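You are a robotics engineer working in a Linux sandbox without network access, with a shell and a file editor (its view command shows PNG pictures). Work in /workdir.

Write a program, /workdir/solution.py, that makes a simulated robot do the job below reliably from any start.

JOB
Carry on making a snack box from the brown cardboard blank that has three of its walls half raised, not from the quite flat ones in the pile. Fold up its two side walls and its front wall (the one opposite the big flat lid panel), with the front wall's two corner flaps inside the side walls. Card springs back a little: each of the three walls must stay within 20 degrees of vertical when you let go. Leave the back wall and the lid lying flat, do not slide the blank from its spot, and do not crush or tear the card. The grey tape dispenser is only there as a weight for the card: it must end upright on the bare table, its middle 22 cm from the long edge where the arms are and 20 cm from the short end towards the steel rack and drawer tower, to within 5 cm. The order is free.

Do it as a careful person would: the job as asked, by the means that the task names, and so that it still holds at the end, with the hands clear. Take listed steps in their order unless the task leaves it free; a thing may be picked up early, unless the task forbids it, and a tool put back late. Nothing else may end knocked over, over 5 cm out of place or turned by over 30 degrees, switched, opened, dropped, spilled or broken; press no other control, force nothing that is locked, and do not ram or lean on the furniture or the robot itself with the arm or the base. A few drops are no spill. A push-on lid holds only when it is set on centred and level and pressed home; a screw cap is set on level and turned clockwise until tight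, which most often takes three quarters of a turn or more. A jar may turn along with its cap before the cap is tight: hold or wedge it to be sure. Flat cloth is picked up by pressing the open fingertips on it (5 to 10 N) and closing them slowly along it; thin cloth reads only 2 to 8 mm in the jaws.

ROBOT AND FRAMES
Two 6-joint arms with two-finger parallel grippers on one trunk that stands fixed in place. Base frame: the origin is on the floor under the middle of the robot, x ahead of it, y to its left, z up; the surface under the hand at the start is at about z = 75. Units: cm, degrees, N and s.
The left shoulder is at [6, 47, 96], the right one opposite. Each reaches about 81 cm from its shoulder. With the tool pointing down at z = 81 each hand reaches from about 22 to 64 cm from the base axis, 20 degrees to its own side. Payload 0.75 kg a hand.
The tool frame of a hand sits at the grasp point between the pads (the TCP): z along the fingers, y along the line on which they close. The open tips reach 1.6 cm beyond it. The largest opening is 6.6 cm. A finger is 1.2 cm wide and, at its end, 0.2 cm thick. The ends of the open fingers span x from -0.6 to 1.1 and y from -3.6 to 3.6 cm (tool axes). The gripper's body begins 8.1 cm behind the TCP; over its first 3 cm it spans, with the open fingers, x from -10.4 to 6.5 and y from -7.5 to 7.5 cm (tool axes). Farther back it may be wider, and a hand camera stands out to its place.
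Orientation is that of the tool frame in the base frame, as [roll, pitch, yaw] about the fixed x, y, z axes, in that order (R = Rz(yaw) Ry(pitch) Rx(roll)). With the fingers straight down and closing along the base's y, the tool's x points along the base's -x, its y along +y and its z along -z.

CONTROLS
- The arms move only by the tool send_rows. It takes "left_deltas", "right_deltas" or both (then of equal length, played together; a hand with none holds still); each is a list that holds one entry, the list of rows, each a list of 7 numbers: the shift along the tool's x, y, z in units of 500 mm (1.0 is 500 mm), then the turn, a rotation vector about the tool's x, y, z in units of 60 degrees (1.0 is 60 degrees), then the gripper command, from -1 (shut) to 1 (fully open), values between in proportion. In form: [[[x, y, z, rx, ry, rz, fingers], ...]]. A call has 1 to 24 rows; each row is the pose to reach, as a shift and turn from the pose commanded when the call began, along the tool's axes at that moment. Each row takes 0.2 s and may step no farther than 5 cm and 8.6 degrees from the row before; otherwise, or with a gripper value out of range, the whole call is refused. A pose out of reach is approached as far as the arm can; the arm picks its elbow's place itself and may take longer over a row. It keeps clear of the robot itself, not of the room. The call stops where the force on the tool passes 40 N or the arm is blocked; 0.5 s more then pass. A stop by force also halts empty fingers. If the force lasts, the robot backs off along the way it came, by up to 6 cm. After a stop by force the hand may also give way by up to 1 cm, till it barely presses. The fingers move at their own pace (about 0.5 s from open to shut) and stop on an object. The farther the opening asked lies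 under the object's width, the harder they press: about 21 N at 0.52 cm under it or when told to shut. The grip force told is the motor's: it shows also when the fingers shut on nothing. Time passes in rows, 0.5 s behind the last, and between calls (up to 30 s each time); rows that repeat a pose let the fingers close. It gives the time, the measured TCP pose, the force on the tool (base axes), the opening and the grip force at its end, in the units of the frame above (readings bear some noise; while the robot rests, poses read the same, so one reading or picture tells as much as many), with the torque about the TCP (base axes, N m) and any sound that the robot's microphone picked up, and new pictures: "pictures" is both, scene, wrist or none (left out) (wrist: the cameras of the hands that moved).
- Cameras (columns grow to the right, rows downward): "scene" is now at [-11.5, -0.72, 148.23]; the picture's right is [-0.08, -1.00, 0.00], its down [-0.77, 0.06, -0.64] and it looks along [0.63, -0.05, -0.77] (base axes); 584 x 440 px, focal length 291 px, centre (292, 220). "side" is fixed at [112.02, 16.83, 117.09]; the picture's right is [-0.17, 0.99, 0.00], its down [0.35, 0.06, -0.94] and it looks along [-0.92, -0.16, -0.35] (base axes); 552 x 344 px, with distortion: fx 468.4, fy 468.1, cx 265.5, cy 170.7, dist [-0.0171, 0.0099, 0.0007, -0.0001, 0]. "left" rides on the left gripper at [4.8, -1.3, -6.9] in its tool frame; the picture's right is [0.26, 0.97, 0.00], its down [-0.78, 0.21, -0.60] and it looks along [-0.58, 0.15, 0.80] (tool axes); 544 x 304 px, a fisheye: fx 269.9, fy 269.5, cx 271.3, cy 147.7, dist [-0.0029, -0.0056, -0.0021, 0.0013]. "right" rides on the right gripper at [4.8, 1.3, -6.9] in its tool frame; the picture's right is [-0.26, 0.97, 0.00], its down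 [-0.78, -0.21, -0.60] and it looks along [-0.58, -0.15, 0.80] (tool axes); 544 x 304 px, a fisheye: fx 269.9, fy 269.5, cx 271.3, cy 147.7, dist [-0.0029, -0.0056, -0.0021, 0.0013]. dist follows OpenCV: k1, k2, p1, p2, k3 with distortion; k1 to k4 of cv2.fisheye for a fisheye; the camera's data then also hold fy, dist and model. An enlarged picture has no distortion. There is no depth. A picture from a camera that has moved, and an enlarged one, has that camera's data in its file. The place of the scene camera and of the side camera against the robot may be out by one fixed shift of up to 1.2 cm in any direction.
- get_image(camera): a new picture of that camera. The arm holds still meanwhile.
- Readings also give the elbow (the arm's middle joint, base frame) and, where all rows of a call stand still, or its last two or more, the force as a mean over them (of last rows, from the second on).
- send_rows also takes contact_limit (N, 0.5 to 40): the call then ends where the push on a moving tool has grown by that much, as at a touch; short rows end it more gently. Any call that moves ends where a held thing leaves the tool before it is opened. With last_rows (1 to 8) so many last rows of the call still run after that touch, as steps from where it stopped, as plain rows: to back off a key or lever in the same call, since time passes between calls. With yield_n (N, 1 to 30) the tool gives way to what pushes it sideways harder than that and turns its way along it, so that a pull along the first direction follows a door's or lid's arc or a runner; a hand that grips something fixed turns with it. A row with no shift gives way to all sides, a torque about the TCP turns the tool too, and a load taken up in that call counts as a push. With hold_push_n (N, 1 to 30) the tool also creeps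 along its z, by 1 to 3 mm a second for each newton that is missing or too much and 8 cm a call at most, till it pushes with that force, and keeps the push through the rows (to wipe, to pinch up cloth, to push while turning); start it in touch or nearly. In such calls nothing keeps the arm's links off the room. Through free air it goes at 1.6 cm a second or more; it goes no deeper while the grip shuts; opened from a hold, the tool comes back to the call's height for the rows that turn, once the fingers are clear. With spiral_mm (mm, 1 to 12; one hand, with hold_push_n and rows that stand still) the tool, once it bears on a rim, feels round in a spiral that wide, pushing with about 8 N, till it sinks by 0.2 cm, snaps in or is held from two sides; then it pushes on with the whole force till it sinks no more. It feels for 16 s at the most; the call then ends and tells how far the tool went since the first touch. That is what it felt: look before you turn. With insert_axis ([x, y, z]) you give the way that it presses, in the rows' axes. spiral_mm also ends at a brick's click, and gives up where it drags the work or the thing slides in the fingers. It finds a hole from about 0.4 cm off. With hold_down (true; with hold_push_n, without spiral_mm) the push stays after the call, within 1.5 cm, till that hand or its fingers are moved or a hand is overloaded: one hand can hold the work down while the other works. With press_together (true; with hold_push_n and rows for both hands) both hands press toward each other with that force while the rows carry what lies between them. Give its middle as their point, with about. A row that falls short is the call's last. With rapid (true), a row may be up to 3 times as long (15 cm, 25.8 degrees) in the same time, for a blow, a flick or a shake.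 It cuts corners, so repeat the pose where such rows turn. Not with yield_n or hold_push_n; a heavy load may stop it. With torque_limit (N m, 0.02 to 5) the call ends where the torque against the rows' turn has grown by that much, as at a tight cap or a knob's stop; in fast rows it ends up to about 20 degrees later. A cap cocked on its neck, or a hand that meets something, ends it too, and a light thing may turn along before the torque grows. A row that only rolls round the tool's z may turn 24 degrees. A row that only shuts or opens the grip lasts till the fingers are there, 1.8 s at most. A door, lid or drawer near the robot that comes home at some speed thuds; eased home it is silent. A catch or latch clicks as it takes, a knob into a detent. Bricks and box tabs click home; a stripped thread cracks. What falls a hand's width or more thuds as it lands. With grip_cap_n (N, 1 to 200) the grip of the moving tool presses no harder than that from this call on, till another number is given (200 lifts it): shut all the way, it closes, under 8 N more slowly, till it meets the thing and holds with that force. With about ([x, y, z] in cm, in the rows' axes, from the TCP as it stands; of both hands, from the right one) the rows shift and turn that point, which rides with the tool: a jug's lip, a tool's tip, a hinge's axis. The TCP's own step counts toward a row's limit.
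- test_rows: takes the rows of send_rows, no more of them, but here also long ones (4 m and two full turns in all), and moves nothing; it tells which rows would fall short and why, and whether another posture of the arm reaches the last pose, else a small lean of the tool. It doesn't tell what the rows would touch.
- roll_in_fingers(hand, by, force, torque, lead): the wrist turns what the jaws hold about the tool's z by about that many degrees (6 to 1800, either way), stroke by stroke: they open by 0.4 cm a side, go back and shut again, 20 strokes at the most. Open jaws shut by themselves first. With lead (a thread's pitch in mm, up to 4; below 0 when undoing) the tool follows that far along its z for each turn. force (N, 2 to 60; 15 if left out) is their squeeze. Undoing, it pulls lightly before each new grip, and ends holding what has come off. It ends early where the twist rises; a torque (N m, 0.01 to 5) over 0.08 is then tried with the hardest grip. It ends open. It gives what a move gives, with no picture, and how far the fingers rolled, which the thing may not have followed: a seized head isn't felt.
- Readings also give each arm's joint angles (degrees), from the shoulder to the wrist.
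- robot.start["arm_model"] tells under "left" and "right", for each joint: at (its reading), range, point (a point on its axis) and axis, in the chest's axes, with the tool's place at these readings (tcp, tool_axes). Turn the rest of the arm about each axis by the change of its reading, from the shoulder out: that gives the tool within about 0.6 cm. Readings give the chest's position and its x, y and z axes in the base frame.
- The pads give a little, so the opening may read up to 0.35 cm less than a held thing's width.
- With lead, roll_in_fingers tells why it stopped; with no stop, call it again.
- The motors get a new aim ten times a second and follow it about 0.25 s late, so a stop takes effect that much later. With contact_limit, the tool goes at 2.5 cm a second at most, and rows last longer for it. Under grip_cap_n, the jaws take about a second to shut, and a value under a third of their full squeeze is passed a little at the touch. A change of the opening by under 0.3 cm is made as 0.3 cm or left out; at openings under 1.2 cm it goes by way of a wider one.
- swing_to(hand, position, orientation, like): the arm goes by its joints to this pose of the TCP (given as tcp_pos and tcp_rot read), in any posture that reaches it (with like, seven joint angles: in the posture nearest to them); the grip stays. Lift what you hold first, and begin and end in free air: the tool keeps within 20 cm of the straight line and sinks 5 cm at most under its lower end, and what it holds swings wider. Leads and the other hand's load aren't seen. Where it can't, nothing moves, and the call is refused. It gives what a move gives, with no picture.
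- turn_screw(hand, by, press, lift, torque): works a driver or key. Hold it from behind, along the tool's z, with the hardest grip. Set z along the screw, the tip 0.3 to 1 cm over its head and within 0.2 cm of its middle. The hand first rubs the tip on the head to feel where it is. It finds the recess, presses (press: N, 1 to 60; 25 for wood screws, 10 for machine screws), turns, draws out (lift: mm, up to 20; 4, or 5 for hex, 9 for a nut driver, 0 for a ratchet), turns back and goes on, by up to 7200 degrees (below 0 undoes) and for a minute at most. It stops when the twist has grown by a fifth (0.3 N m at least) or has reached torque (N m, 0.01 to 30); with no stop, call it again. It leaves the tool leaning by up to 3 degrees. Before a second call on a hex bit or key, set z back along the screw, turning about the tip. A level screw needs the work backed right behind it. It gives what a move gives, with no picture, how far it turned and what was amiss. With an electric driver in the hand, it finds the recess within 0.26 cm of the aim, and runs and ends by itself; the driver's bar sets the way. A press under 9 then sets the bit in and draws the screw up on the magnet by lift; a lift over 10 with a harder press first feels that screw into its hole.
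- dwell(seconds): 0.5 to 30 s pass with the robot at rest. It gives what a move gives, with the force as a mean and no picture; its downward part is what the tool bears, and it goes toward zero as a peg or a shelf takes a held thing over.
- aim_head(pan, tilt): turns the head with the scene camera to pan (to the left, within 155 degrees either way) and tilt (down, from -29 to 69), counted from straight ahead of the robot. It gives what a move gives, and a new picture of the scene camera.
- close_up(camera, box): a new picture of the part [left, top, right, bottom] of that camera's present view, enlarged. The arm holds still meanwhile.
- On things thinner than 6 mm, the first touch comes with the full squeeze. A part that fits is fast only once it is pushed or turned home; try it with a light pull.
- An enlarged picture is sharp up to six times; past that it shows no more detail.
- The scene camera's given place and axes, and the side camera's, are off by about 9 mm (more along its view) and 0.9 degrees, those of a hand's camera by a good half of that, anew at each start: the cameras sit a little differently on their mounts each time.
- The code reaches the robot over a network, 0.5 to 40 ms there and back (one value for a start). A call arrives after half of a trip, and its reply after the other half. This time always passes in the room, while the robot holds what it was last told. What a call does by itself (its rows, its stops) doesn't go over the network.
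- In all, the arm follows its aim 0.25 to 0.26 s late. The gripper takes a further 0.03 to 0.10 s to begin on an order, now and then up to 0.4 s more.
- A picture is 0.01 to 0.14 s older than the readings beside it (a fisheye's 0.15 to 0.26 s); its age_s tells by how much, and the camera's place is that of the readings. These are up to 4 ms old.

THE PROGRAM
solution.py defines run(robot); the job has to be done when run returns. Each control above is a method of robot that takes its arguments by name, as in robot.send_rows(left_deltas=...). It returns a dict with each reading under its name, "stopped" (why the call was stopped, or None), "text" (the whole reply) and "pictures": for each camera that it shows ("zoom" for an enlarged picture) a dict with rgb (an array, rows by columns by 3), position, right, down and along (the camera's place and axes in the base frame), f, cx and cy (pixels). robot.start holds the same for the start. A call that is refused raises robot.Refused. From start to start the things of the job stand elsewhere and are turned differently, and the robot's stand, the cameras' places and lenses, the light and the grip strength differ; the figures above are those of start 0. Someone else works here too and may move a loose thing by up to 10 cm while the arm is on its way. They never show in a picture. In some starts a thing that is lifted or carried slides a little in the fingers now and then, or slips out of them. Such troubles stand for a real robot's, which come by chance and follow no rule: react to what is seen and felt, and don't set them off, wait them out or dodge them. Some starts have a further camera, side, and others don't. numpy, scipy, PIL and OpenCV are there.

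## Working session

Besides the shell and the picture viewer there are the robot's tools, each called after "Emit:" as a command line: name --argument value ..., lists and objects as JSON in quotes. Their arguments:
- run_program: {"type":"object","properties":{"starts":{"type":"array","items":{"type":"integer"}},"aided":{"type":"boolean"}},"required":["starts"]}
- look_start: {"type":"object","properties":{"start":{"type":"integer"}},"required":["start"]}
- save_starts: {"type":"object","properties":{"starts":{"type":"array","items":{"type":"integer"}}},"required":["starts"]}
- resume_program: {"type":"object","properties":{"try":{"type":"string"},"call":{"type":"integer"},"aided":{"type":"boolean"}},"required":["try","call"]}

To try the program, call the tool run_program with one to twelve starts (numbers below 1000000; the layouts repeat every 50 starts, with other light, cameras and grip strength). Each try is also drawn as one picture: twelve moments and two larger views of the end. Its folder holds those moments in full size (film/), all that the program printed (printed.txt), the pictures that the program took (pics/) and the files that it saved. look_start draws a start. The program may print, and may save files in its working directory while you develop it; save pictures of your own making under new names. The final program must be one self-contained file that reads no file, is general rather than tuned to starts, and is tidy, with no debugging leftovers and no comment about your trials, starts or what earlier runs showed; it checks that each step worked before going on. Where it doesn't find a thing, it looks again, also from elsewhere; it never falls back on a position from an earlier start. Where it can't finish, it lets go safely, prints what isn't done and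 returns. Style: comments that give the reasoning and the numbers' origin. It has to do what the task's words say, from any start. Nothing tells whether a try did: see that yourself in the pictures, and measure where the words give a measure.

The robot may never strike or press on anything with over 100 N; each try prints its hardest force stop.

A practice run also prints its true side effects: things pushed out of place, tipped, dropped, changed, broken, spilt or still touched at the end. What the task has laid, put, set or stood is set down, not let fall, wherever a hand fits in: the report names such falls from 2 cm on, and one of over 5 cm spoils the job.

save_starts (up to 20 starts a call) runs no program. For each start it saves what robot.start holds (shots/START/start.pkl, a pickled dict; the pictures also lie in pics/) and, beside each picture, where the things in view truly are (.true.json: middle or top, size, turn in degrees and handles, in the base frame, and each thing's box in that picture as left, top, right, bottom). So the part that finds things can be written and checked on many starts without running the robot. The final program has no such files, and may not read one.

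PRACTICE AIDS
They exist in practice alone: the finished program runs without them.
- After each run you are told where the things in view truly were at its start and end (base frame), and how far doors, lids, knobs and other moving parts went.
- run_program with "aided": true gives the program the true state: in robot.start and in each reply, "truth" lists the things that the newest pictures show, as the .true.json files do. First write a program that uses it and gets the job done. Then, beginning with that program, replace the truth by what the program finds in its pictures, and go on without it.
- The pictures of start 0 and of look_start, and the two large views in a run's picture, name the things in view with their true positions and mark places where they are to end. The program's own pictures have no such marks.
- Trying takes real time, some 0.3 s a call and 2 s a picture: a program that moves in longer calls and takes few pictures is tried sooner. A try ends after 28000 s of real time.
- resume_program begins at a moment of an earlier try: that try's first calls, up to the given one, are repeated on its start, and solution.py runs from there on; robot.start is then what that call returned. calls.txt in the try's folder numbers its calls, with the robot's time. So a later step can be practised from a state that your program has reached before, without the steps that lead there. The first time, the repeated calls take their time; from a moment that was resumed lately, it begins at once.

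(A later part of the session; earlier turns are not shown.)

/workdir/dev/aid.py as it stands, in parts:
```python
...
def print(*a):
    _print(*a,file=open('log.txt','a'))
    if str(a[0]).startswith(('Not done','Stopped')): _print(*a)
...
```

View /workdir/view/end.png

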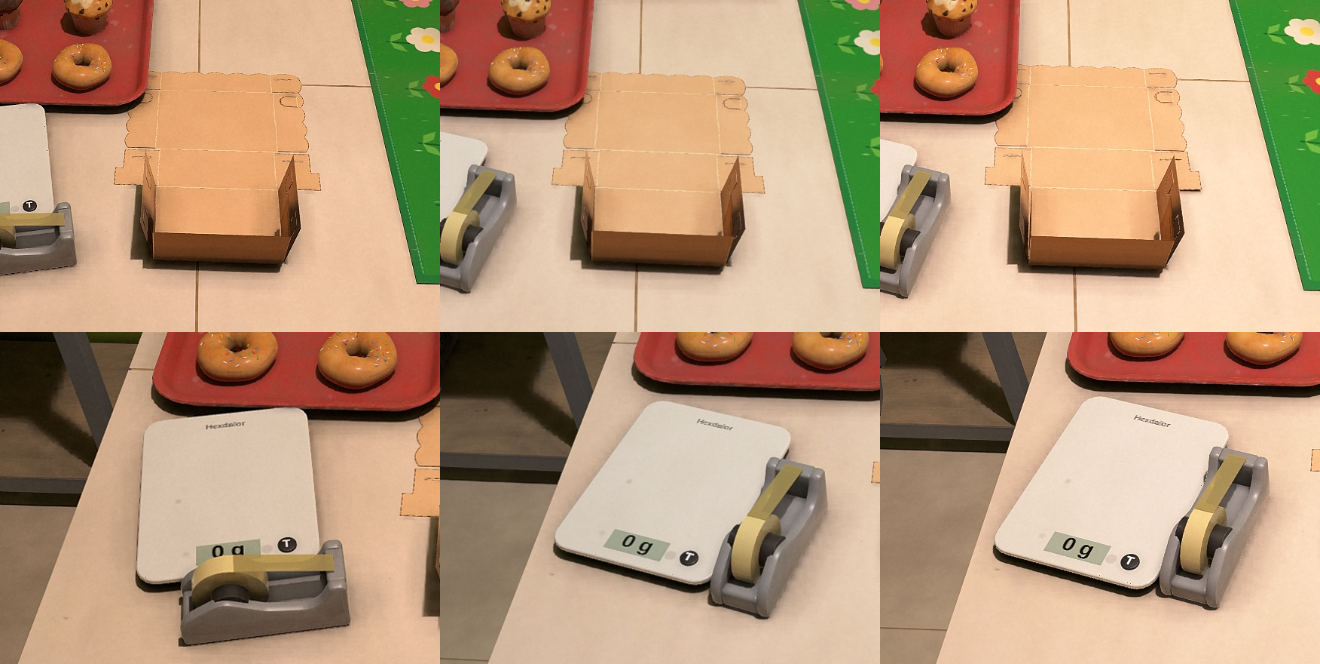

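```bash
cd /workdir && python3 - <<'EOF'
import glob,cv2,numpy as np
P=[p for p in sorted(glob.glob('/workdir/runs/028_start755623/pics/*.png')) if '000_' not in p]
R=[i for i,p in enumerate(P) if 'right' in p]
sel=[P[R[2]],P[R[3]],P[R[3]+2],P[R[4]]]
print(sel)
cv2.imwrite('/workdir/view/s.png',np.hstack([cv2.resize(cv2.imread(p),(400,250)) for p in sel]))
EOF
awk '$1>=66 && $1<=92' runs/028_start755623/calls.txt | tr '\n' ';'
```

```text
['/workdir/runs/028_start755623/pics/090_right.png', '/workdir/runs/028_start755623/pics/094_right.png', '/workdir/runs/028_start755623/pics/099_zoom.png', '/workdir/runs/028_start755623/pics/103_right.png']
66 121.9 s send_rows;67 124.6 s send_rows;68 124.7 s close_up;69 125.3 s close_up;70 129.6 s send_rows;71 129.6 s get_image;72 133.6 s send_rows;73 135.8 s send_rows;74 135.8 s get_image;75 138.7 s send_rows;76 142.1 s send_rows;77 142.1 s close_up;78 142.6 s close_up;79 142.9 s close_up;80 143.4 s close_up;81 147.7 s send_rows;82 147.7 s get_image;83 151.6 s send_rows;84 153.8 s send_rows;85 153.8 s get_image;86 156.9 s send_rows;87 158.8 s send_rows;88 161.1 s send_rows;89 165.8 s send_rows;90 171.2 s send_rows;91 172.3 s send_rows;92 176.7 s send_rows;
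```

View /workdir/view/s.png

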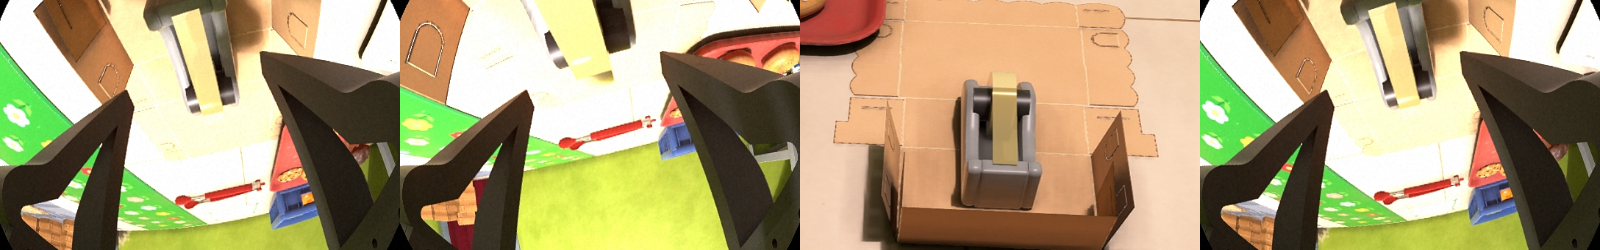

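Emit:
run_program --starts '[859751,423996,688267,924252,785348,840618,848861,41758,943112,368094,211560,80275]'

```text
start 859751: the program ran to its end; ended at 294 s after 160 calls; force stops 0; side effects: none; picture: runs/029_start859751/film.png
truly, at the start (base frame, cm): left wall middle [48.0, 4.9, 77.7], turned to 54.9 degrees (shut 90.0, open 0.0); right wall middle [48.0, -14.9, 77.7], turned to 54.9 degrees (shut 90.0, open 0.0); front wall middle [40.0, -5.0, 77.9], turned to 55.0 degrees (shut 90.0, open 0.0); tape dispenser middle [54.0, -5.0, 78.7], turned 0.0 degrees; packing table's front top [38.0, 7.0, 75.0], turned -90.0 degrees; front left locking tongue middle [44.5, 5.5, 78.6], turned to -0.0 degrees (shut 25.0, open 0.0); front left corner flap middle [42.4, 2.8, 79.6], turned to 90.0 degrees (shut 90.0, open 0.0); kitchen scale tare button middle [49.1, 19.5, 76.9], slid to -0.0 (shut 0.0, open 0.2); back left locking tongue middle [51.5, 5.5, 78.6], turned to -0.0 degrees (shut 25.0, open 0.0); back left corner flap middle [57.3, 5.5, 75.1], turned to 0.1 degrees (shut 90.0, open 0.0); front right corner flap middle [42.4, -12.8, 79.6], turned to 90.0 degrees (shut 90.0, open 0.0); half-folded box middle [48.0, -5.0, 75.0], turned 180.0 degrees; front right locking tongue middle [44.5, -15.5, 78.6], turned to -0.0 degrees (shut 25.0, open 0.0); kitchen scale middle [57.7, 25.0, 75.9], turned -90.0 degrees; back right locking tongue middle [51.5, -15.5, 78.6], turned to -0.0 degrees (shut 25.0, open 0.0); back wall middle [57.5, -5.0, 75.0], turned to 0.0 degrees (shut 90.0, open 0.0)
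truly, at the end (base frame, cm): left wall middle [48.0, 3.6, 78.3], turned to 80.0 degrees (shut 90.0, open 0.0); right wall middle [47.9, -13.6, 78.3], turned to 79.0 degrees (shut 90.0, open 0.0); front wall middle [41.4, -4.9, 78.4], turned to 80.1 degrees (shut 90.0, open 0.0); tape dispenser middle [43.0, 20.8, 78.6], turned 90.0 degrees; packing table's front top [38.0, 7.0, 75.0], turned -90.0 degrees; kitchen scale tare button middle [49.1, 19.5, 76.9], slid to -0.0 (shut 0.0, open 0.2); front right locking tongue middle [44.4, -13.8, 79.4], turned to -0.0 degrees (shut 25.0, open 0.0); front right corner flap middle [44.2, -12.7, 79.0], turned to 90.0 degrees (shut 90.0, open 0.0); kitchen scale middle [57.7, 25.0, 75.9], turned -90.0 degrees; back right locking tongue middle [51.4, -13.8, 79.4], turned to -0.0 degrees (shut 25.0, open 0.0); front left locking tongue middle [44.6, 3.8, 79.4], turned to -0.0 degrees (shut 25.0, open 0.0); front left corner flap middle [44.3, 2.9, 79.0], turned to 90.0 degrees (shut 90.0, open 0.0); back right corner flap middle [57.2, -15.6, 75.1], turned to 0.2 degrees (shut 90.0, open 0.0)
truly, parts that move: left wall turns from 90 (shut) to 0 (open) degrees: 54.9 at the start, 54.9 to 90.4 on the way, 80 at the end; right wall turns from 90 (shut) to 0 (open) degrees: 54.9 at the start, 54.9 to 89.5 on the way, 79 at the end; front wall turns from 90 (shut) to 0 (open) degrees: 55 at the start, 55 to 89.4 on the way, 80.1 at the end; front left locking tongue turns from 25 (shut) to 0 (open) degrees: -0 at the start, -0 to -0 on the way, -0 at the end; front left corner flap turns from 90 (shut) to 0 (open) degrees: 90 at the start, 90 to 90 on the way, 90 at the end; kitchen scale tare button slides from 0 (shut) to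 2 (open) mm: -0 at the start, -0 to -0 on the way, -0 at the end; back left locking tongue turns from 25 (shut) to 0 (open) degrees: -0 at the start, -0 to -0 on the way, -0 at the end; back left corner flap turns from 90 (shut) to 0 (open) degrees: 0.1 at the start, 0 to 0.3 on the way, 0.1 at the end
Done.

start 423996: the program ran to its end; ended at 186 s after 99 calls; force stops 0; side effects: none; picture: runs/029_start423996/film.png
truly, at the start (base frame, cm): left wall middle [53.0, -5.1, 77.7], turned to 54.9 degrees (shut 90.0, open 0.0); right wall middle [53.0, -24.9, 77.7], turned to 54.9 degrees (shut 90.0, open 0.0); front wall middle [45.0, -15.0, 77.9], turned to 55.0 degrees (shut 90.0, open 0.0); tape dispenser middle [59.0, -15.0, 78.7], turned 0.0 degrees; packing table's front top [43.0, -3.0, 75.0], turned -90.0 degrees; front right corner flap middle [47.4, -22.8, 79.6], turned to 90.0 degrees (shut 90.0, open 0.0); front right locking tongue middle [49.5, -25.5, 78.6], turned to -0.0 degrees (shut 25.0, open 0.0); front left corner flap middle [47.4, -7.2, 79.6], turned to 90.0 degrees (shut 90.0, open 0.0); back right locking tongue middle [56.5, -25.5, 78.6], turned to -0.0 degrees (shut 25.0, open 0.0); front left locking tongue middle [49.5, -4.5, 78.6], turned to -0.0 degrees (shut 25.0, open 0.0); back left locking tongue middle [56.5, -4.5, 78.6], turned to -0.0 degrees (shut 25.0, open 0.0); half-folded box middle [53.0, -15.0, 75.0], turned -180.0 degrees; back right corner flap middle [62.3, -25.5, 75.1], turned to 0.1 degrees (shut 90.0, open 0.0); kitchen scale tare button middle [60.4, 13.4, 76.9], slid to -0.0 (shut 0.0, open 0.2); back wall middle [62.5, -15.0, 75.0], turned to 0.0 degrees (shut 90.0, open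 0.0); back left corner flap middle [62.3, -4.5, 75.1], turned to 0.1 degrees (shut 90.0, open 0.0)
truly, at the end (base frame, cm): left wall middle [53.0, -6.4, 78.3], turned to 79.4 degrees (shut 90.0, open 0.0); right wall middle [53.0, -23.5, 78.3], turned to 80.3 degrees (shut 90.0, open 0.0); front wall middle [46.6, -15.0, 78.5], turned to 82.7 degrees (shut 90.0, open 0.0); tape dispenser middle [49.9, 10.7, 78.6], turned 89.0 degrees; packing table's front top [43.0, -3.0, 75.0], turned -90.0 degrees; front right locking tongue middle [49.5, -23.7, 79.4], turned to -0.0 degrees (shut 25.0, open 0.0); front right corner flap middle [49.5, -22.8, 78.9], turned to 90.0 degrees (shut 90.0, open 0.0); back right locking tongue middle [56.5, -23.7, 79.4], turned to -0.0 degrees (shut 25.0, open 0.0); half-folded box middle [53.0, -15.0, 75.0], turned -180.0 degrees; front left corner flap middle [49.5, -7.2, 78.9], turned to 90.0 degrees (shut 90.0, open 0.0); front left locking tongue middle [49.5, -6.2, 79.4], turned to -0.0 degrees (shut 25.0, open 0.0); back right corner flap middle [62.3, -25.5, 75.1], turned to 0.0 degrees (shut 90.0, open 0.0)
truly, parts that move: left wall turns from 90 (shut) to 0 (open) degrees: 54.9 at the start, 54.9 to 88.5 on the way, 79.4 at the end; right wall turns from 90 (shut) to 0 (open) degrees: 54.9 at the start, 54.9 to 89.5 on the way, 80.3 at the end; front wall turns from 90 (shut) to 0 (open) degrees: 55 at the start, 55 to 91.1 on the way, 82.7 at the end; front right corner flap turns from 90 (shut) to 0 (open) degrees: 90 at the start, 90 to 90 on the way, 90 at the end; front right locking tongue turns from 25 (shut) to 0 (open) degrees: -0 at the start, -0 to -0 on the way, -0 at the end; front left corner flap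 turns from 90 (shut) to 0 (open) degrees: 90 at the start, 90 to 90 on the way, 90 at the end; back right locking tongue turns from 25 (shut) to 0 (open) degrees: -0 at the start, -0 to -0 on the way, -0 at the end; front left locking tongue turns from 25 (shut) to 0 (open) degrees: -0 at the start, -0 to -0 on the way, -0 at the end
Done.

start 688267: the program ran to its end; ended at 188 s after 101 calls; force stops 0; side effects: none; picture: runs/029_start688267/film.png
truly, at the start (base frame, cm): left wall middle [48.0, -0.1, 77.7], turned to 54.9 degrees (shut 90.0, open 0.0); right wall middle [48.0, -19.9, 77.7], turned to 54.9 degrees (shut 90.0, open 0.0); front wall middle [40.0, -10.0, 77.9], turned to 55.0 degrees (shut 90.0, open 0.0); tape dispenser middle [54.0, -10.0, 78.7], turned 0.0 degrees; packing table's front top [38.0, 2.0, 75.0], turned -90.0 degrees; front right locking tongue middle [44.5, -20.5, 78.6], turned to -0.0 degrees (shut 25.0, open 0.0); front right corner flap middle [42.4, -17.8, 79.6], turned to 90.0 degrees (shut 90.0, open 0.0); back right locking tongue middle [51.5, -20.5, 78.6], turned to -0.0 degrees (shut 25.0, open 0.0); front left corner flap middle [42.4, -2.2, 79.6], turned to 90.0 degrees (shut 90.0, open 0.0); front left locking tongue middle [44.5, 0.5, 78.6], turned to -0.0 degrees (shut 25.0, open 0.0); back left locking tongue middle [51.5, 0.5, 78.6], turned to -0.0 degrees (shut 25.0, open 0.0); back right corner flap middle [57.3, -20.5, 75.1], turned to 0.1 degrees (shut 90.0, open 0.0); half-folded box middle [48.0, -10.0, 75.0], turned 180.0 degrees; back wall middle [57.5, -10.0, 75.0], turned to 0.0 degrees (shut 90.0, open 0.0); right lid skirt middle [66.7, -20.5, 75.0], turned to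 0.0 degrees (shut 90.0, open 0.0); back left corner flap middle [57.3, 0.5, 75.1], turned to 0.1 degrees (shut 90.0, open 0.0)
truly, at the end (base frame, cm): left wall middle [48.0, -1.5, 78.3], turned to 80.1 degrees (shut 90.0, open 0.0); right wall middle [47.9, -18.6, 78.3], turned to 79.6 degrees (shut 90.0, open 0.0); front wall middle [41.5, -10.0, 78.5], turned to 82.5 degrees (shut 90.0, open 0.0); tape dispenser middle [45.0, 15.8, 78.6], turned 89.0 degrees; packing table's front top [38.0, 2.0, 75.0], turned -90.0 degrees; front right locking tongue middle [44.4, -18.8, 79.4], turned to -0.0 degrees (shut 25.0, open 0.0); front right corner flap middle [44.4, -17.8, 78.9], turned to 90.0 degrees (shut 90.0, open 0.0); back right locking tongue middle [51.4, -18.8, 79.4], turned to -0.0 degrees (shut 25.0, open 0.0); kitchen scale tare button middle [55.4, 22.8, 76.9], slid to -0.0 (shut 0.0, open 0.2); back right corner flap middle [57.3, -20.6, 75.1], turned to 0.3 degrees (shut 90.0, open 0.0); kitchen scale middle [64.0, 28.3, 75.9], turned -90.0 degrees; half-folded box middle [48.0, -10.0, 75.0], turned 180.0 degrees
truly, parts that move: left wall turns from 90 (shut) to 0 (open) degrees: 54.9 at the start, 54.9 to 89.3 on the way, 80.1 at the end; right wall turns from 90 (shut) to 0 (open) degrees: 54.9 at the start, 54.9 to 88.9 on the way, 79.6 at the end; front wall turns from 90 (shut) to 0 (open) degrees: 55 at the start, 55 to 91.3 on the way, 82.5 at the end; front right locking tongue turns from 25 (shut) to 0 (open) degrees: -0 at the start, -0 to -0 on the way, -0 at the end; front right corner flap turns from 90 (shut) to 0 (open) degrees: 90 at the start, 90 to 90 on the way, 90 at the end; back right locking tongue turns from 25 (shut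) to 0 (open) degrees: -0 at the start, -0 to -0 on the way, -0 at the end; front left corner flap turns from 90 (shut) to 0 (open) degrees: 90 at the start, 90 to 90 on the way, 90 at the end; front left locking tongue turns from 25 (shut) to 0 (open) degrees: -0 at the start, -0 to -0 on the way, -0 at the end
Done.

start 924252: the program ran to its end; ended at 255 s after 140 calls; force stops 0; side effects: none; picture: runs/029_start924252/film.png
truly, at the start (base frame, cm): left wall middle [48.0, -0.1, 77.7], turned to 55.2 degrees (shut 90.0, open 0.0); right wall middle [48.0, -19.9, 77.7], turned to 54.9 degrees (shut 90.0, open 0.0); front wall middle [40.0, -10.0, 77.9], turned to 55.2 degrees (shut 90.0, open 0.0); tape dispenser middle [54.0, -10.0, 78.7], turned 0.0 degrees; packing table's front top [38.0, 2.0, 75.0], turned -90.0 degrees; front right locking tongue middle [44.5, -20.5, 78.6], turned to -0.0 degrees (shut 25.0, open 0.0); front right corner flap middle [42.4, -17.8, 79.6], turned to 90.0 degrees (shut 90.0, open 0.0); back right locking tongue middle [51.5, -20.5, 78.6], turned to -0.0 degrees (shut 25.0, open 0.0); back right corner flap middle [57.3, -20.5, 75.3], turned to 5.0 degrees (shut 90.0, open 0.0); half-folded box middle [48.0, -10.0, 75.0], turned 180.0 degrees; kitchen scale tare button middle [40.7, 14.5, 76.9], slid to -0.0 (shut 0.0, open 0.2); front left corner flap middle [42.4, -2.2, 79.6], turned to 90.0 degrees (shut 90.0, open 0.0); front left locking tongue middle [44.5, 0.5, 78.7], turned to -0.0 degrees (shut 25.0, open 0.0); back wall middle [57.5, -10.0, 75.0], turned to 0.0 degrees (shut 90.0, open 0.0); right lid skirt middle [66.7, -20.6, 75.1], turned to 0.0 degrees (shut 90.0, open 0.0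); back left locking tongue middle [51.5, 0.5, 78.7], turned to -0.0 degrees (shut 25.0, open 0.0)
truly, at the end (base frame, cm): left wall middle [48.0, -1.5, 78.3], turned to 81.1 degrees (shut 90.0, open 0.0); right wall middle [48.0, -18.5, 78.3], turned to 80.8 degrees (shut 90.0, open 0.0); front wall middle [41.5, -10.0, 78.5], turned to 81.8 degrees (shut 90.0, open 0.0); tape dispenser middle [44.3, 12.6, 78.6], turned 166.0 degrees; packing table's front top [38.0, 2.0, 75.0], turned -90.0 degrees; kitchen scale tare button middle [40.9, 20.3, 76.9], slid to -0.0 (shut 0.0, open 0.2); front right locking tongue middle [44.5, -18.7, 79.4], turned to -0.0 degrees (shut 25.0, open 0.0); front right corner flap middle [44.4, -17.8, 78.9], turned to 90.0 degrees (shut 90.0, open 0.0); kitchen scale middle [50.6, 23.4, 75.9], turned -105.0 degrees; back right locking tongue middle [51.5, -18.7, 79.4], turned to -0.0 degrees (shut 25.0, open 0.0); back right corner flap middle [57.3, -20.5, 75.2], turned to 4.1 degrees (shut 90.0, open 0.0); half-folded box middle [48.0, -10.0, 75.1], turned 180.0 degrees
truly, parts that move: left wall turns from 90 (shut) to 0 (open) degrees: 55.2 at the start, 55.1 to 90.1 on the way, 81.1 at the end; right wall turns from 90 (shut) to 0 (open) degrees: 54.9 at the start, 54.9 to 90 on the way, 80.8 at the end; front wall turns from 90 (shut) to 0 (open) degrees: 55.2 at the start, 55.2 to 90 on the way, 81.8 at the end; front right locking tongue turns from 25 (shut) to 0 (open) degrees: -0 at the start, -0 to -0 on the way, -0 at the end; front right corner flap turns from 90 (shut) to 0 (open) degrees: 90 at the start, 90 to 90 on the way, 90 at the end; back right locking tongue turns from 25 (shut) to 0 (open) degrees: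 -0 at the start, -0 to -0 on the way, -0 at the end; back right corner flap turns from 90 (shut) to 0 (open) degrees: 5 at the start, 4.1 to 5 on the way, 4.1 at the end; kitchen scale tare button slides from 0 (shut) to 2 (open) mm: -0 at the start, -0 to -0 on the way, -0 at the end
Done.

start 785348: the program ran to its end; ended at 215 s after 115 calls; force stops 0; side effects: none; picture: runs/029_start785348/film.png
truly, at the start (base frame, cm): left wall middle [48.0, -5.1, 77.7], turned to 54.9 degrees (shut 90.0, open 0.0); right wall middle [48.0, -24.9, 77.7], turned to 54.9 degrees (shut 90.0, open 0.0); front wall middle [40.0, -15.0, 77.9], turned to 55.0 degrees (shut 90.0, open 0.0); tape dispenser middle [54.0, -15.0, 78.7], turned 0.0 degrees; packing table's front top [38.0, -3.0, 75.0], turned -90.0 degrees; front left corner flap middle [42.4, -7.2, 79.6], turned to 90.0 degrees (shut 90.0, open 0.0); front left locking tongue middle [44.5, -4.5, 78.6], turned to -0.0 degrees (shut 25.0, open 0.0); front right corner flap middle [42.4, -22.8, 79.6], turned to 90.0 degrees (shut 90.0, open 0.0); front right locking tongue middle [44.5, -25.5, 78.6], turned to -0.0 degrees (shut 25.0, open 0.0); back right locking tongue middle [51.5, -25.5, 78.6], turned to -0.0 degrees (shut 25.0, open 0.0); back left locking tongue middle [51.5, -4.5, 78.6], turned to -0.0 degrees (shut 25.0, open 0.0); half-folded box middle [48.0, -15.0, 75.0], turned 180.0 degrees; back right corner flap middle [57.3, -25.5, 75.1], turned to 0.1 degrees (shut 90.0, open 0.0); kitchen scale tare button middle [55.4, 15.0, 76.9], slid to -0.0 (shut 0.0, open 0.2); back left corner flap middle [57.3, -4.5, 75.1], turned to 0.1 degrees (shut 90.0, open 0.0); back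 wall middle [57.5, -15.0, 75.0], turned to 0.0 degrees (shut 90.0, open 0.0)
truly, at the end (base frame, cm): left wall middle [48.0, -6.6, 78.3], turned to 83.7 degrees (shut 90.0, open 0.0); right wall middle [48.0, -23.6, 78.3], turned to 80.1 degrees (shut 90.0, open 0.0); front wall middle [41.5, -15.0, 78.5], turned to 81.5 degrees (shut 90.0, open 0.0); tape dispenser middle [45.0, 11.1, 78.6], turned 91.0 degrees; packing table's front top [38.0, -3.0, 75.0], turned -90.0 degrees; front right locking tongue middle [44.5, -23.8, 79.4], turned to -0.0 degrees (shut 25.0, open 0.0); front right corner flap middle [44.4, -22.8, 78.9], turned to 90.0 degrees (shut 90.0, open 0.0); back right locking tongue middle [51.5, -23.8, 79.4], turned to -0.0 degrees (shut 25.0, open 0.0); half-folded box middle [48.0, -15.0, 75.1], turned -180.0 degrees; back right corner flap middle [57.3, -25.5, 75.1], turned to 0.0 degrees (shut 90.0, open 0.0); front left corner flap middle [44.4, -7.4, 78.9], turned to 94.1 degrees (shut 90.0, open 0.0); front left locking tongue middle [44.5, -6.5, 79.4], turned to -0.0 degrees (shut 25.0, open 0.0); kitchen scale tare button middle [55.4, 15.0, 76.9], slid to -0.0 (shut 0.0, open 0.2); back left locking tongue middle [51.5, -6.5, 79.4], turned to -0.0 degrees (shut 25.0, open 0.0); back wall middle [57.5, -15.0, 75.1], turned to -0.0 degrees (shut 90.0, open 0.0); kitchen scale middle [64.0, 20.5, 75.9], turned -90.0 degrees
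truly, parts that move: left wall turns from 90 (shut) to 0 (open) degrees: 54.9 at the start, 54.9 to 92.5 on the way, 83.7 at the end; right wall turns from 90 (shut) to 0 (open) degrees: 54.9 at the start, 54.9 to 89.6 on the way, 80.1 at the end; front wall turns from 90 (shut) to 0 (open) degrees: 55 at the start, 55 to 90.2 on the way, 81.5 at the end; front left corner flap turns from 90 (shut) to 0 (open) degrees: 90 at the start, 90 to 102.2 on the way, 94.1 at the end; front left locking tongue turns from 25 (shut) to 0 (open) degrees: -0 at the start, -0 to -0 on the way, -0 at the end; front right corner flap turns from 90 (shut) to 0 (open) degrees: 90 at the start, 90 to 90 on the way, 90 at the end; front right locking tongue turns from 25 (shut) to 0 (open) degrees: -0 at the start, -0 to -0 on the way, -0 at the end; back right locking tongue turns from 25 (shut) to 0 (open) degrees: -0 at the start, -0 to -0 on the way, -0 at the end
Done.

start 840618: the program ran to its end; ended at 248 s after 133 calls; force stops 0; side effects: none; picture: runs/029_start840618/film.png
truly, at the start (base frame, cm): left wall middle [48.0, -0.1, 77.7], turned to 55.0 degrees (shut 90.0, open 0.0); right wall middle [48.0, -19.9, 77.7], turned to 54.6 degrees (shut 90.0, open 0.0); front wall middle [40.0, -10.0, 77.9], turned to 54.7 degrees (shut 90.0, open 0.0); tape dispenser middle [54.0, -10.0, 78.7], turned 0.0 degrees; packing table's front top [38.0, 2.0, 75.0], turned -90.0 degrees; front right corner flap middle [42.4, -17.8, 79.6], turned to 90.0 degrees (shut 90.0, open 0.0); front right locking tongue middle [44.5, -20.6, 78.6], turned to -0.0 degrees (shut 25.0, open 0.0); back right locking tongue middle [51.5, -20.6, 78.6], turned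 to -0.0 degrees (shut 25.0, open 0.0); front left corner flap middle [42.4, -2.2, 79.6], turned to 90.0 degrees (shut 90.0, open 0.0); kitchen scale tare button middle [45.0, 14.5, 76.9], slid to -0.0 (shut 0.0, open 0.2); front left locking tongue middle [44.5, 0.5, 78.7], turned to -0.0 degrees (shut 25.0, open 0.0); half-folded box middle [48.0, -10.0, 75.0], turned 180.0 degrees; back right corner flap middle [57.3, -20.5, 75.3], turned to 5.4 degrees (shut 90.0, open 0.0); back left locking tongue middle [51.5, 0.5, 78.7], turned to -0.0 degrees (shut 25.0, open 0.0); back wall middle [57.5, -10.0, 75.0], turned to 0.0 degrees (shut 90.0, open 0.0); kitchen scale middle [53.6, 20.0, 75.9], turned -90.0 degrees
truly, at the end (base frame, cm): left wall middle [48.0, -1.5, 78.3], turned to 81.3 degrees (shut 90.0, open 0.0); right wall middle [48.0, -18.5, 78.3], turned to 81.5 degrees (shut 90.0, open 0.0); front wall middle [41.5, -10.0, 78.5], turned to 82.4 degrees (shut 90.0, open 0.0); tape dispenser middle [42.0, 15.4, 78.6], turned 99.0 degrees; packing table's front top [38.0, 2.0, 75.0], turned -90.0 degrees; front right locking tongue middle [44.5, -18.7, 79.4], turned to -0.0 degrees (shut 25.0, open 0.0); front right corner flap middle [44.4, -17.8, 78.9], turned to 90.8 degrees (shut 90.0, open 0.0); back right locking tongue middle [51.5, -18.7, 79.4], turned to -0.0 degrees (shut 25.0, open 0.0); kitchen scale tare button middle [48.4, 13.9, 76.9], slid to -0.0 (shut 0.0, open 0.2); kitchen scale middle [56.1, 20.6, 75.9], turned -81.0 degrees; back right corner flap middle [57.3, -20.5, 75.2], turned to 4.1 degrees (shut 90.0, open 0.0); half-folded box middle [48.0, -10.0, 75.0], turned -180.0 degrees; front left corner flap middle [44.4, -2.2,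 78.9], turned to 90.0 degrees (shut 90.0, open 0.0); front left locking tongue middle [44.5, -1.4, 79.4], turned to -0.0 degrees (shut 25.0, open 0.0)
truly, parts that move: left wall turns from 90 (shut) to 0 (open) degrees: 55 at the start, 54.9 to 90.2 on the way, 81.3 at the end; right wall turns from 90 (shut) to 0 (open) degrees: 54.6 at the start, 54.6 to 90.6 on the way, 81.5 at the end; front wall turns from 90 (shut) to 0 (open) degrees: 54.7 at the start, 54.7 to 90.9 on the way, 82.4 at the end; front right corner flap turns from 90 (shut) to 0 (open) degrees: 90 at the start, 90 to 90.9 on the way, 90.8 at the end; front right locking tongue turns from 25 (shut) to 0 (open) degrees: -0 at the start, -0 to -0 on the way, -0 at the end; back right locking tongue turns from 25 (shut) to 0 (open) degrees: -0 at the start, -0 to -0 on the way, -0 at the end; front left corner flap turns from 90 (shut) to 0 (open) degrees: 90 at the start, 90 to 90 on the way, 90 at the end; kitchen scale tare button slides from 0 (shut) to 2 (open) mm: -0 at the start, -0 to -0 on the way, -0 at the end
Done.

start 848861: the program ran to its end; ended at 197 s after 108 calls; force stops 0; side effects: none; picture: runs/029_start848861/film.png
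truly, at the start (base frame, cm): left wall middle [48.0, -5.1, 77.7], turned to 54.9 degrees (shut 90.0, open 0.0); right wall middle [48.0, -24.9, 77.7], turned to 54.9 degrees (shut 90.0, open 0.0); front wall middle [40.0, -15.0, 77.9], turned to 55.0 degrees (shut 90.0, open 0.0); tape dispenser middle [54.0, -15.0, 78.7], turned 0.0 degrees; packing table's front top [38.0, -3.0, 75.0], turned -90.0 degrees; front right locking tongue middle [44.5, -25.5, 78.6], turned to -0.0 degrees (shut 25.0, open 0.0); back right locking tongue middle [51.5, -25.5, 78.6], turned to -0.0 degrees (shut 25.0, open 0.0); front right corner flap middle [42.4, -22.8, 79.6], turned to 90.0 degrees (shut 90.0, open 0.0); front left corner flap middle [42.4, -7.2, 79.6], turned to 90.0 degrees (shut 90.0, open 0.0); front left locking tongue middle [44.5, -4.5, 78.6], turned to -0.0 degrees (shut 25.0, open 0.0); back right corner flap middle [57.3, -25.5, 75.1], turned to 0.1 degrees (shut 90.0, open 0.0); back left locking tongue middle [51.5, -4.5, 78.6], turned to -0.0 degrees (shut 25.0, open 0.0); half-folded box middle [48.0, -15.0, 75.0], turned 180.0 degrees; right lid skirt middle [66.7, -25.5, 75.0], turned to 0.0 degrees (shut 90.0, open 0.0); back wall middle [57.5, -15.0, 75.0], turned to 0.0 degrees (shut 90.0, open 0.0); kitchen scale tare button middle [55.4, 16.1, 76.9], slid to -0.0 (shut 0.0, open 0.2)
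truly, at the end (base frame, cm): left wall middle [48.0, -6.4, 78.3], turned to 80.0 degrees (shut 90.0, open 0.0); right wall middle [48.0, -23.5, 78.3], turned to 80.6 degrees (shut 90.0, open 0.0); front wall middle [41.5, -15.0, 78.5], turned to 81.3 degrees (shut 90.0, open 0.0); tape dispenser middle [44.7, 10.9, 78.6], turned 90.0 degrees; packing table's front top [38.0, -3.0, 75.0], turned -90.0 degrees; front right locking tongue middle [44.5, -23.7, 79.4], turned to -0.0 degrees (shut 25.0, open 0.0); front right corner flap middle [44.4, -22.8, 78.9], turned to 90.0 degrees (shut 90.0, open 0.0); back right locking tongue middle [51.5, -23.7, 79.4], turned to -0.0 degrees (shut 25.0, open 0.0); half-folded box middle [48.0, -15.0, 75.0], turned 180.0 degrees; back right corner flap middle [57.3, -25.5, 75.1], turned to 0.0 degrees (shut 90.0, open 0.0); front left corner flap middle [44.4, -7.1, 78.9], turned to 90.0 degrees (shut 90.0, open 0.0); front left locking tongue middle [44.5, -6.2, 79.4], turned to -0.0 degrees (shut 25.0, open 0.0); kitchen scale tare button middle [55.4, 16.1, 76.9], slid to -0.0 (shut 0.0, open 0.2); back left locking tongue middle [51.5, -6.2, 79.4], turned to -0.0 degrees (shut 25.0, open 0.0); back wall middle [57.5, -15.0, 75.0], turned to -0.0 degrees (shut 90.0, open 0.0)
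truly, parts that move: left wall turns from 90 (shut) to 0 (open) degrees: 54.9 at the start, 54.9 to 89.3 on the way, 80 at the end; right wall turns from 90 (shut) to 0 (open) degrees: 54.9 at the start, 54.9 to 89.9 on the way, 80.6 at the end; front wall turns from 90 (shut) to 0 (open) degrees: 55 at the start, 55 to 89.7 on the way, 81.3 at the end; front right locking tongue turns from 25 (shut) to 0 (open) degrees: -0 at the start, -0 to -0 on the way, -0 at the end; back right locking tongue turns from 25 (shut) to 0 (open) degrees: -0 at the start, -0 to -0 on the way, -0 at the end; front right corner flap turns from 90 (shut) to 0 (open) degrees: 90 at the start, 90 to 90 on the way, 90 at the end; front left corner flap turns from 90 (shut) to 0 (open) degrees: 90 at the start, 90 to 90 on the way, 90 at the end; front left locking tongue turns from 25 (shut) to 0 (open) degrees: -0 at the start, -0 to -0 on the way, -0 at the end
Done.

start 41758: the program ran to its end; ended at 189 s after 103 calls; force stops 0; side effects: none; picture: runs/029_start41758/film.png
truly, at the start (base frame, cm): left wall middle [48.0, -5.1, 77.7], turned to 54.9 degrees (shut 90.0, open 0.0); right wall middle [48.0, -24.9, 77.7], turned to 54.9 degrees (shut 90.0, open 0.0); front wall middle [40.0, -15.0, 77.9], turned to 55.0 degrees (shut 90.0, open 0.0); tape dispenser middle [54.0, -15.0, 78.7], turned 0.0 degrees; packing table's front top [38.0, -3.0, 75.0], turned -90.0 degrees; front right locking tongue middle [44.5, -25.5, 78.6], turned to -0.0 degrees (shut 25.0, open 0.0); front right corner flap middle [42.4, -22.8, 79.6], turned to 90.0 degrees (shut 90.0, open 0.0); back right locking tongue middle [51.5, -25.5, 78.6], turned to -0.0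 degrees (shut 25.0, open 0.0); front left corner flap middle [42.4, -7.2, 79.6], turned to 90.0 degrees (shut 90.0, open 0.0); back right corner flap middle [57.3, -25.5, 75.1], turned to 0.1 degrees (shut 90.0, open 0.0); front left locking tongue middle [44.5, -4.5, 78.6], turned to -0.0 degrees (shut 25.0, open 0.0); half-folded box middle [48.0, -15.0, 75.0], turned -180.0 degrees; back left locking tongue middle [51.5, -4.5, 78.6], turned to -0.0 degrees (shut 25.0, open 0.0); right lid skirt middle [66.7, -25.5, 75.0], turned to 0.0 degrees (shut 90.0, open 0.0); back wall middle [57.5, -15.0, 75.0], turned to 0.0 degrees (shut 90.0, open 0.0); lid right locking tongue middle [71.4, -25.6, 75.1], turned to 0.0 degrees (shut 11.0, open 0.0)
truly, at the end (base frame, cm): left wall middle [48.0, -6.4, 78.3], turned to 79.2 degrees (shut 90.0, open 0.0); right wall middle [48.0, -23.6, 78.3], turned to 79.8 degrees (shut 90.0, open 0.0); front wall middle [41.4, -15.0, 78.4], turned to 80.4 degrees (shut 90.0, open 0.0); tape dispenser middle [44.9, 10.8, 78.6], turned 90.0 degrees; packing table's front top [38.0, -3.0, 75.0], turned -90.0 degrees; front right locking tongue middle [44.5, -23.8, 79.4], turned to -0.0 degrees (shut 25.0, open 0.0); front right corner flap middle [44.3, -22.8, 79.0], turned to 90.0 degrees (shut 90.0, open 0.0); back right locking tongue middle [51.5, -23.7, 79.4], turned to -0.0 degrees (shut 25.0, open 0.0); half-folded box middle [48.0, -15.0, 75.0], turned -180.0 degrees; back right corner flap middle [57.4, -25.5, 75.1], turned to 0.0 degrees (shut 90.0, open 0.0); kitchen scale tare button middle [55.4, 18.1, 76.9], slid to -0.0 (shut 0.0, open 0.2); front left corner flap middle [44.3, -7.1, 79.0], turned to 90.0 degrees (shut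 90.0, open 0.0); front left locking tongue middle [44.5, -6.2, 79.4], turned to -0.0 degrees (shut 25.0, open 0.0); kitchen scale middle [64.0, 23.6, 75.9], turned -90.0 degrees; back wall middle [57.5, -15.0, 75.1], turned to -0.0 degrees (shut 90.0, open 0.0); back left locking tongue middle [51.5, -6.1, 79.4], turned to -0.0 degrees (shut 25.0, open 0.0)
truly, parts that move: left wall turns from 90 (shut) to 0 (open) degrees: 54.9 at the start, 54.9 to 88.3 on the way, 79.2 at the end; right wall turns from 90 (shut) to 0 (open) degrees: 54.9 at the start, 54.9 to 88.7 on the way, 79.8 at the end; front wall turns from 90 (shut) to 0 (open) degrees: 55 at the start, 55 to 88.8 on the way, 80.4 at the end; front right locking tongue turns from 25 (shut) to 0 (open) degrees: -0 at the start, -0 to -0 on the way, -0 at the end; front right corner flap turns from 90 (shut) to 0 (open) degrees: 90 at the start, 90 to 90 on the way, 90 at the end; back right locking tongue turns from 25 (shut) to 0 (open) degrees: -0 at the start, -0 to -0 on the way, -0 at the end; front left corner flap turns from 90 (shut) to 0 (open) degrees: 90 at the start, 90 to 90 on the way, 90 at the end; back right corner flap turns from 90 (shut) to 0 (open) degrees: 0.1 at the start, 0 to 0.1 on the way, 0 at the end
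Done.

start 943112: the program ran to its end; ended at 198 s after 106 calls; force stops 0; side effects: none; picture: runs/029_start943112/film.png
truly, at the start (base frame, cm): left wall middle [48.0, 4.9, 77.7], turned to 54.9 degrees (shut 90.0, open 0.0); right wall middle [48.0, -14.9, 77.7], turned to 54.9 degrees (shut 90.0, open 0.0); front wall middle [40.0, -5.0, 77.9], turned to 55.0 degrees (shut 90.0, open 0.0); tape dispenser middle [54.0, -5.0, 78.7], turned 0.0 degrees; packing table's front top [38.0, 7.0, 75.0], turned -90.0 degrees; front right corner flap middle [42.4, -12.8, 79.6], turned to 90.0 degrees (shut 90.0, open 0.0); front right locking tongue middle [44.5, -15.5, 78.6], turned to -0.0 degrees (shut 25.0, open 0.0); back right locking tongue middle [51.5, -15.5, 78.6], turned to -0.0 degrees (shut 25.0, open 0.0); front left corner flap middle [42.4, 2.8, 79.6], turned to 90.0 degrees (shut 90.0, open 0.0); half-folded box middle [48.0, -5.0, 75.0], turned 180.0 degrees; front left locking tongue middle [44.5, 5.5, 78.6], turned to -0.0 degrees (shut 25.0, open 0.0); back right corner flap middle [57.3, -15.5, 75.1], turned to 0.1 degrees (shut 90.0, open 0.0); kitchen scale tare button middle [49.2, 19.5, 76.9], slid to -0.0 (shut 0.0, open 0.2); back left locking tongue middle [51.5, 5.5, 78.6], turned to -0.0 degrees (shut 25.0, open 0.0); back wall middle [57.5, -5.0, 75.0], turned to 0.0 degrees (shut 90.0, open 0.0); right lid skirt middle [66.7, -15.5, 75.0], turned to 0.0 degrees (shut 90.0, open 0.0)
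truly, at the end (base frame, cm): left wall middle [48.0, 3.6, 78.3], turned to 80.0 degrees (shut 90.0, open 0.0); right wall middle [48.0, -13.6, 78.3], turned to 79.8 degrees (shut 90.0, open 0.0); front wall middle [41.4, -5.0, 78.5], turned to 80.5 degrees (shut 90.0, open 0.0); tape dispenser middle [43.1, 20.9, 78.6], turned 90.0 degrees; packing table's front top [38.0, 7.0, 75.0], turned -90.0 degrees; kitchen scale tare button middle [49.2, 19.5, 76.9], slid to -0.0 (shut 0.0, open 0.2); front right locking tongue middle [44.5, -13.8, 79.4], turned to -0.0 degrees (shut 25.0, open 0.0); front right corner flap middle [44.3, -12.8, 79.0], turned to 90.0 degrees (shut 90.0, open 0.0); kitchen scale middle [57.8, 25.0, 75.9], turned -90.0 degrees; back right locking tongue middle [51.5, -13.8, 79.4], turned to -0.0 degrees (shut 25.0, open 0.0); front left locking tongue middle [44.5, 3.8, 79.4], turned to -0.0 degrees (shut 25.0, open 0.0); front left corner flap middle [44.3, 2.8, 79.0], turned to 90.0 degrees (shut 90.0, open 0.0)
truly, parts that move: left wall turns from 90 (shut) to 0 (open) degrees: 54.9 at the start, 54.9 to 89 on the way, 80 at the end; right wall turns from 90 (shut) to 0 (open) degrees: 54.9 at the start, 54.9 to 89.5 on the way, 79.8 at the end; front wall turns from 90 (shut) to 0 (open) degrees: 55 at the start, 55 to 89.3 on the way, 80.5 at the end; front right corner flap turns from 90 (shut) to 0 (open) degrees: 90 at the start, 90 to 90 on the way, 90 at the end; front right locking tongue turns from 25 (shut) to 0 (open) degrees: -0 at the start, -0 to -0 on the way, -0 at the end; back right locking tongue turns from 25 (shut) to 0 (open) degrees: -0 at the start, -0 to -0 on the way, -0 at the end; front left corner flap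 turns from 90 (shut) to 0 (open) degrees: 90 at the start, 90 to 90 on the way, 90 at the end; front left locking tongue turns from 25 (shut) to 0 (open) degrees: -0 at the start, -0 to -0 on the way, -0 at the end
Done.

start 368094: the program ran to its end; ended at 195 s after 103 calls; force stops 0; side effects: none; picture: runs/029_start368094/film.png
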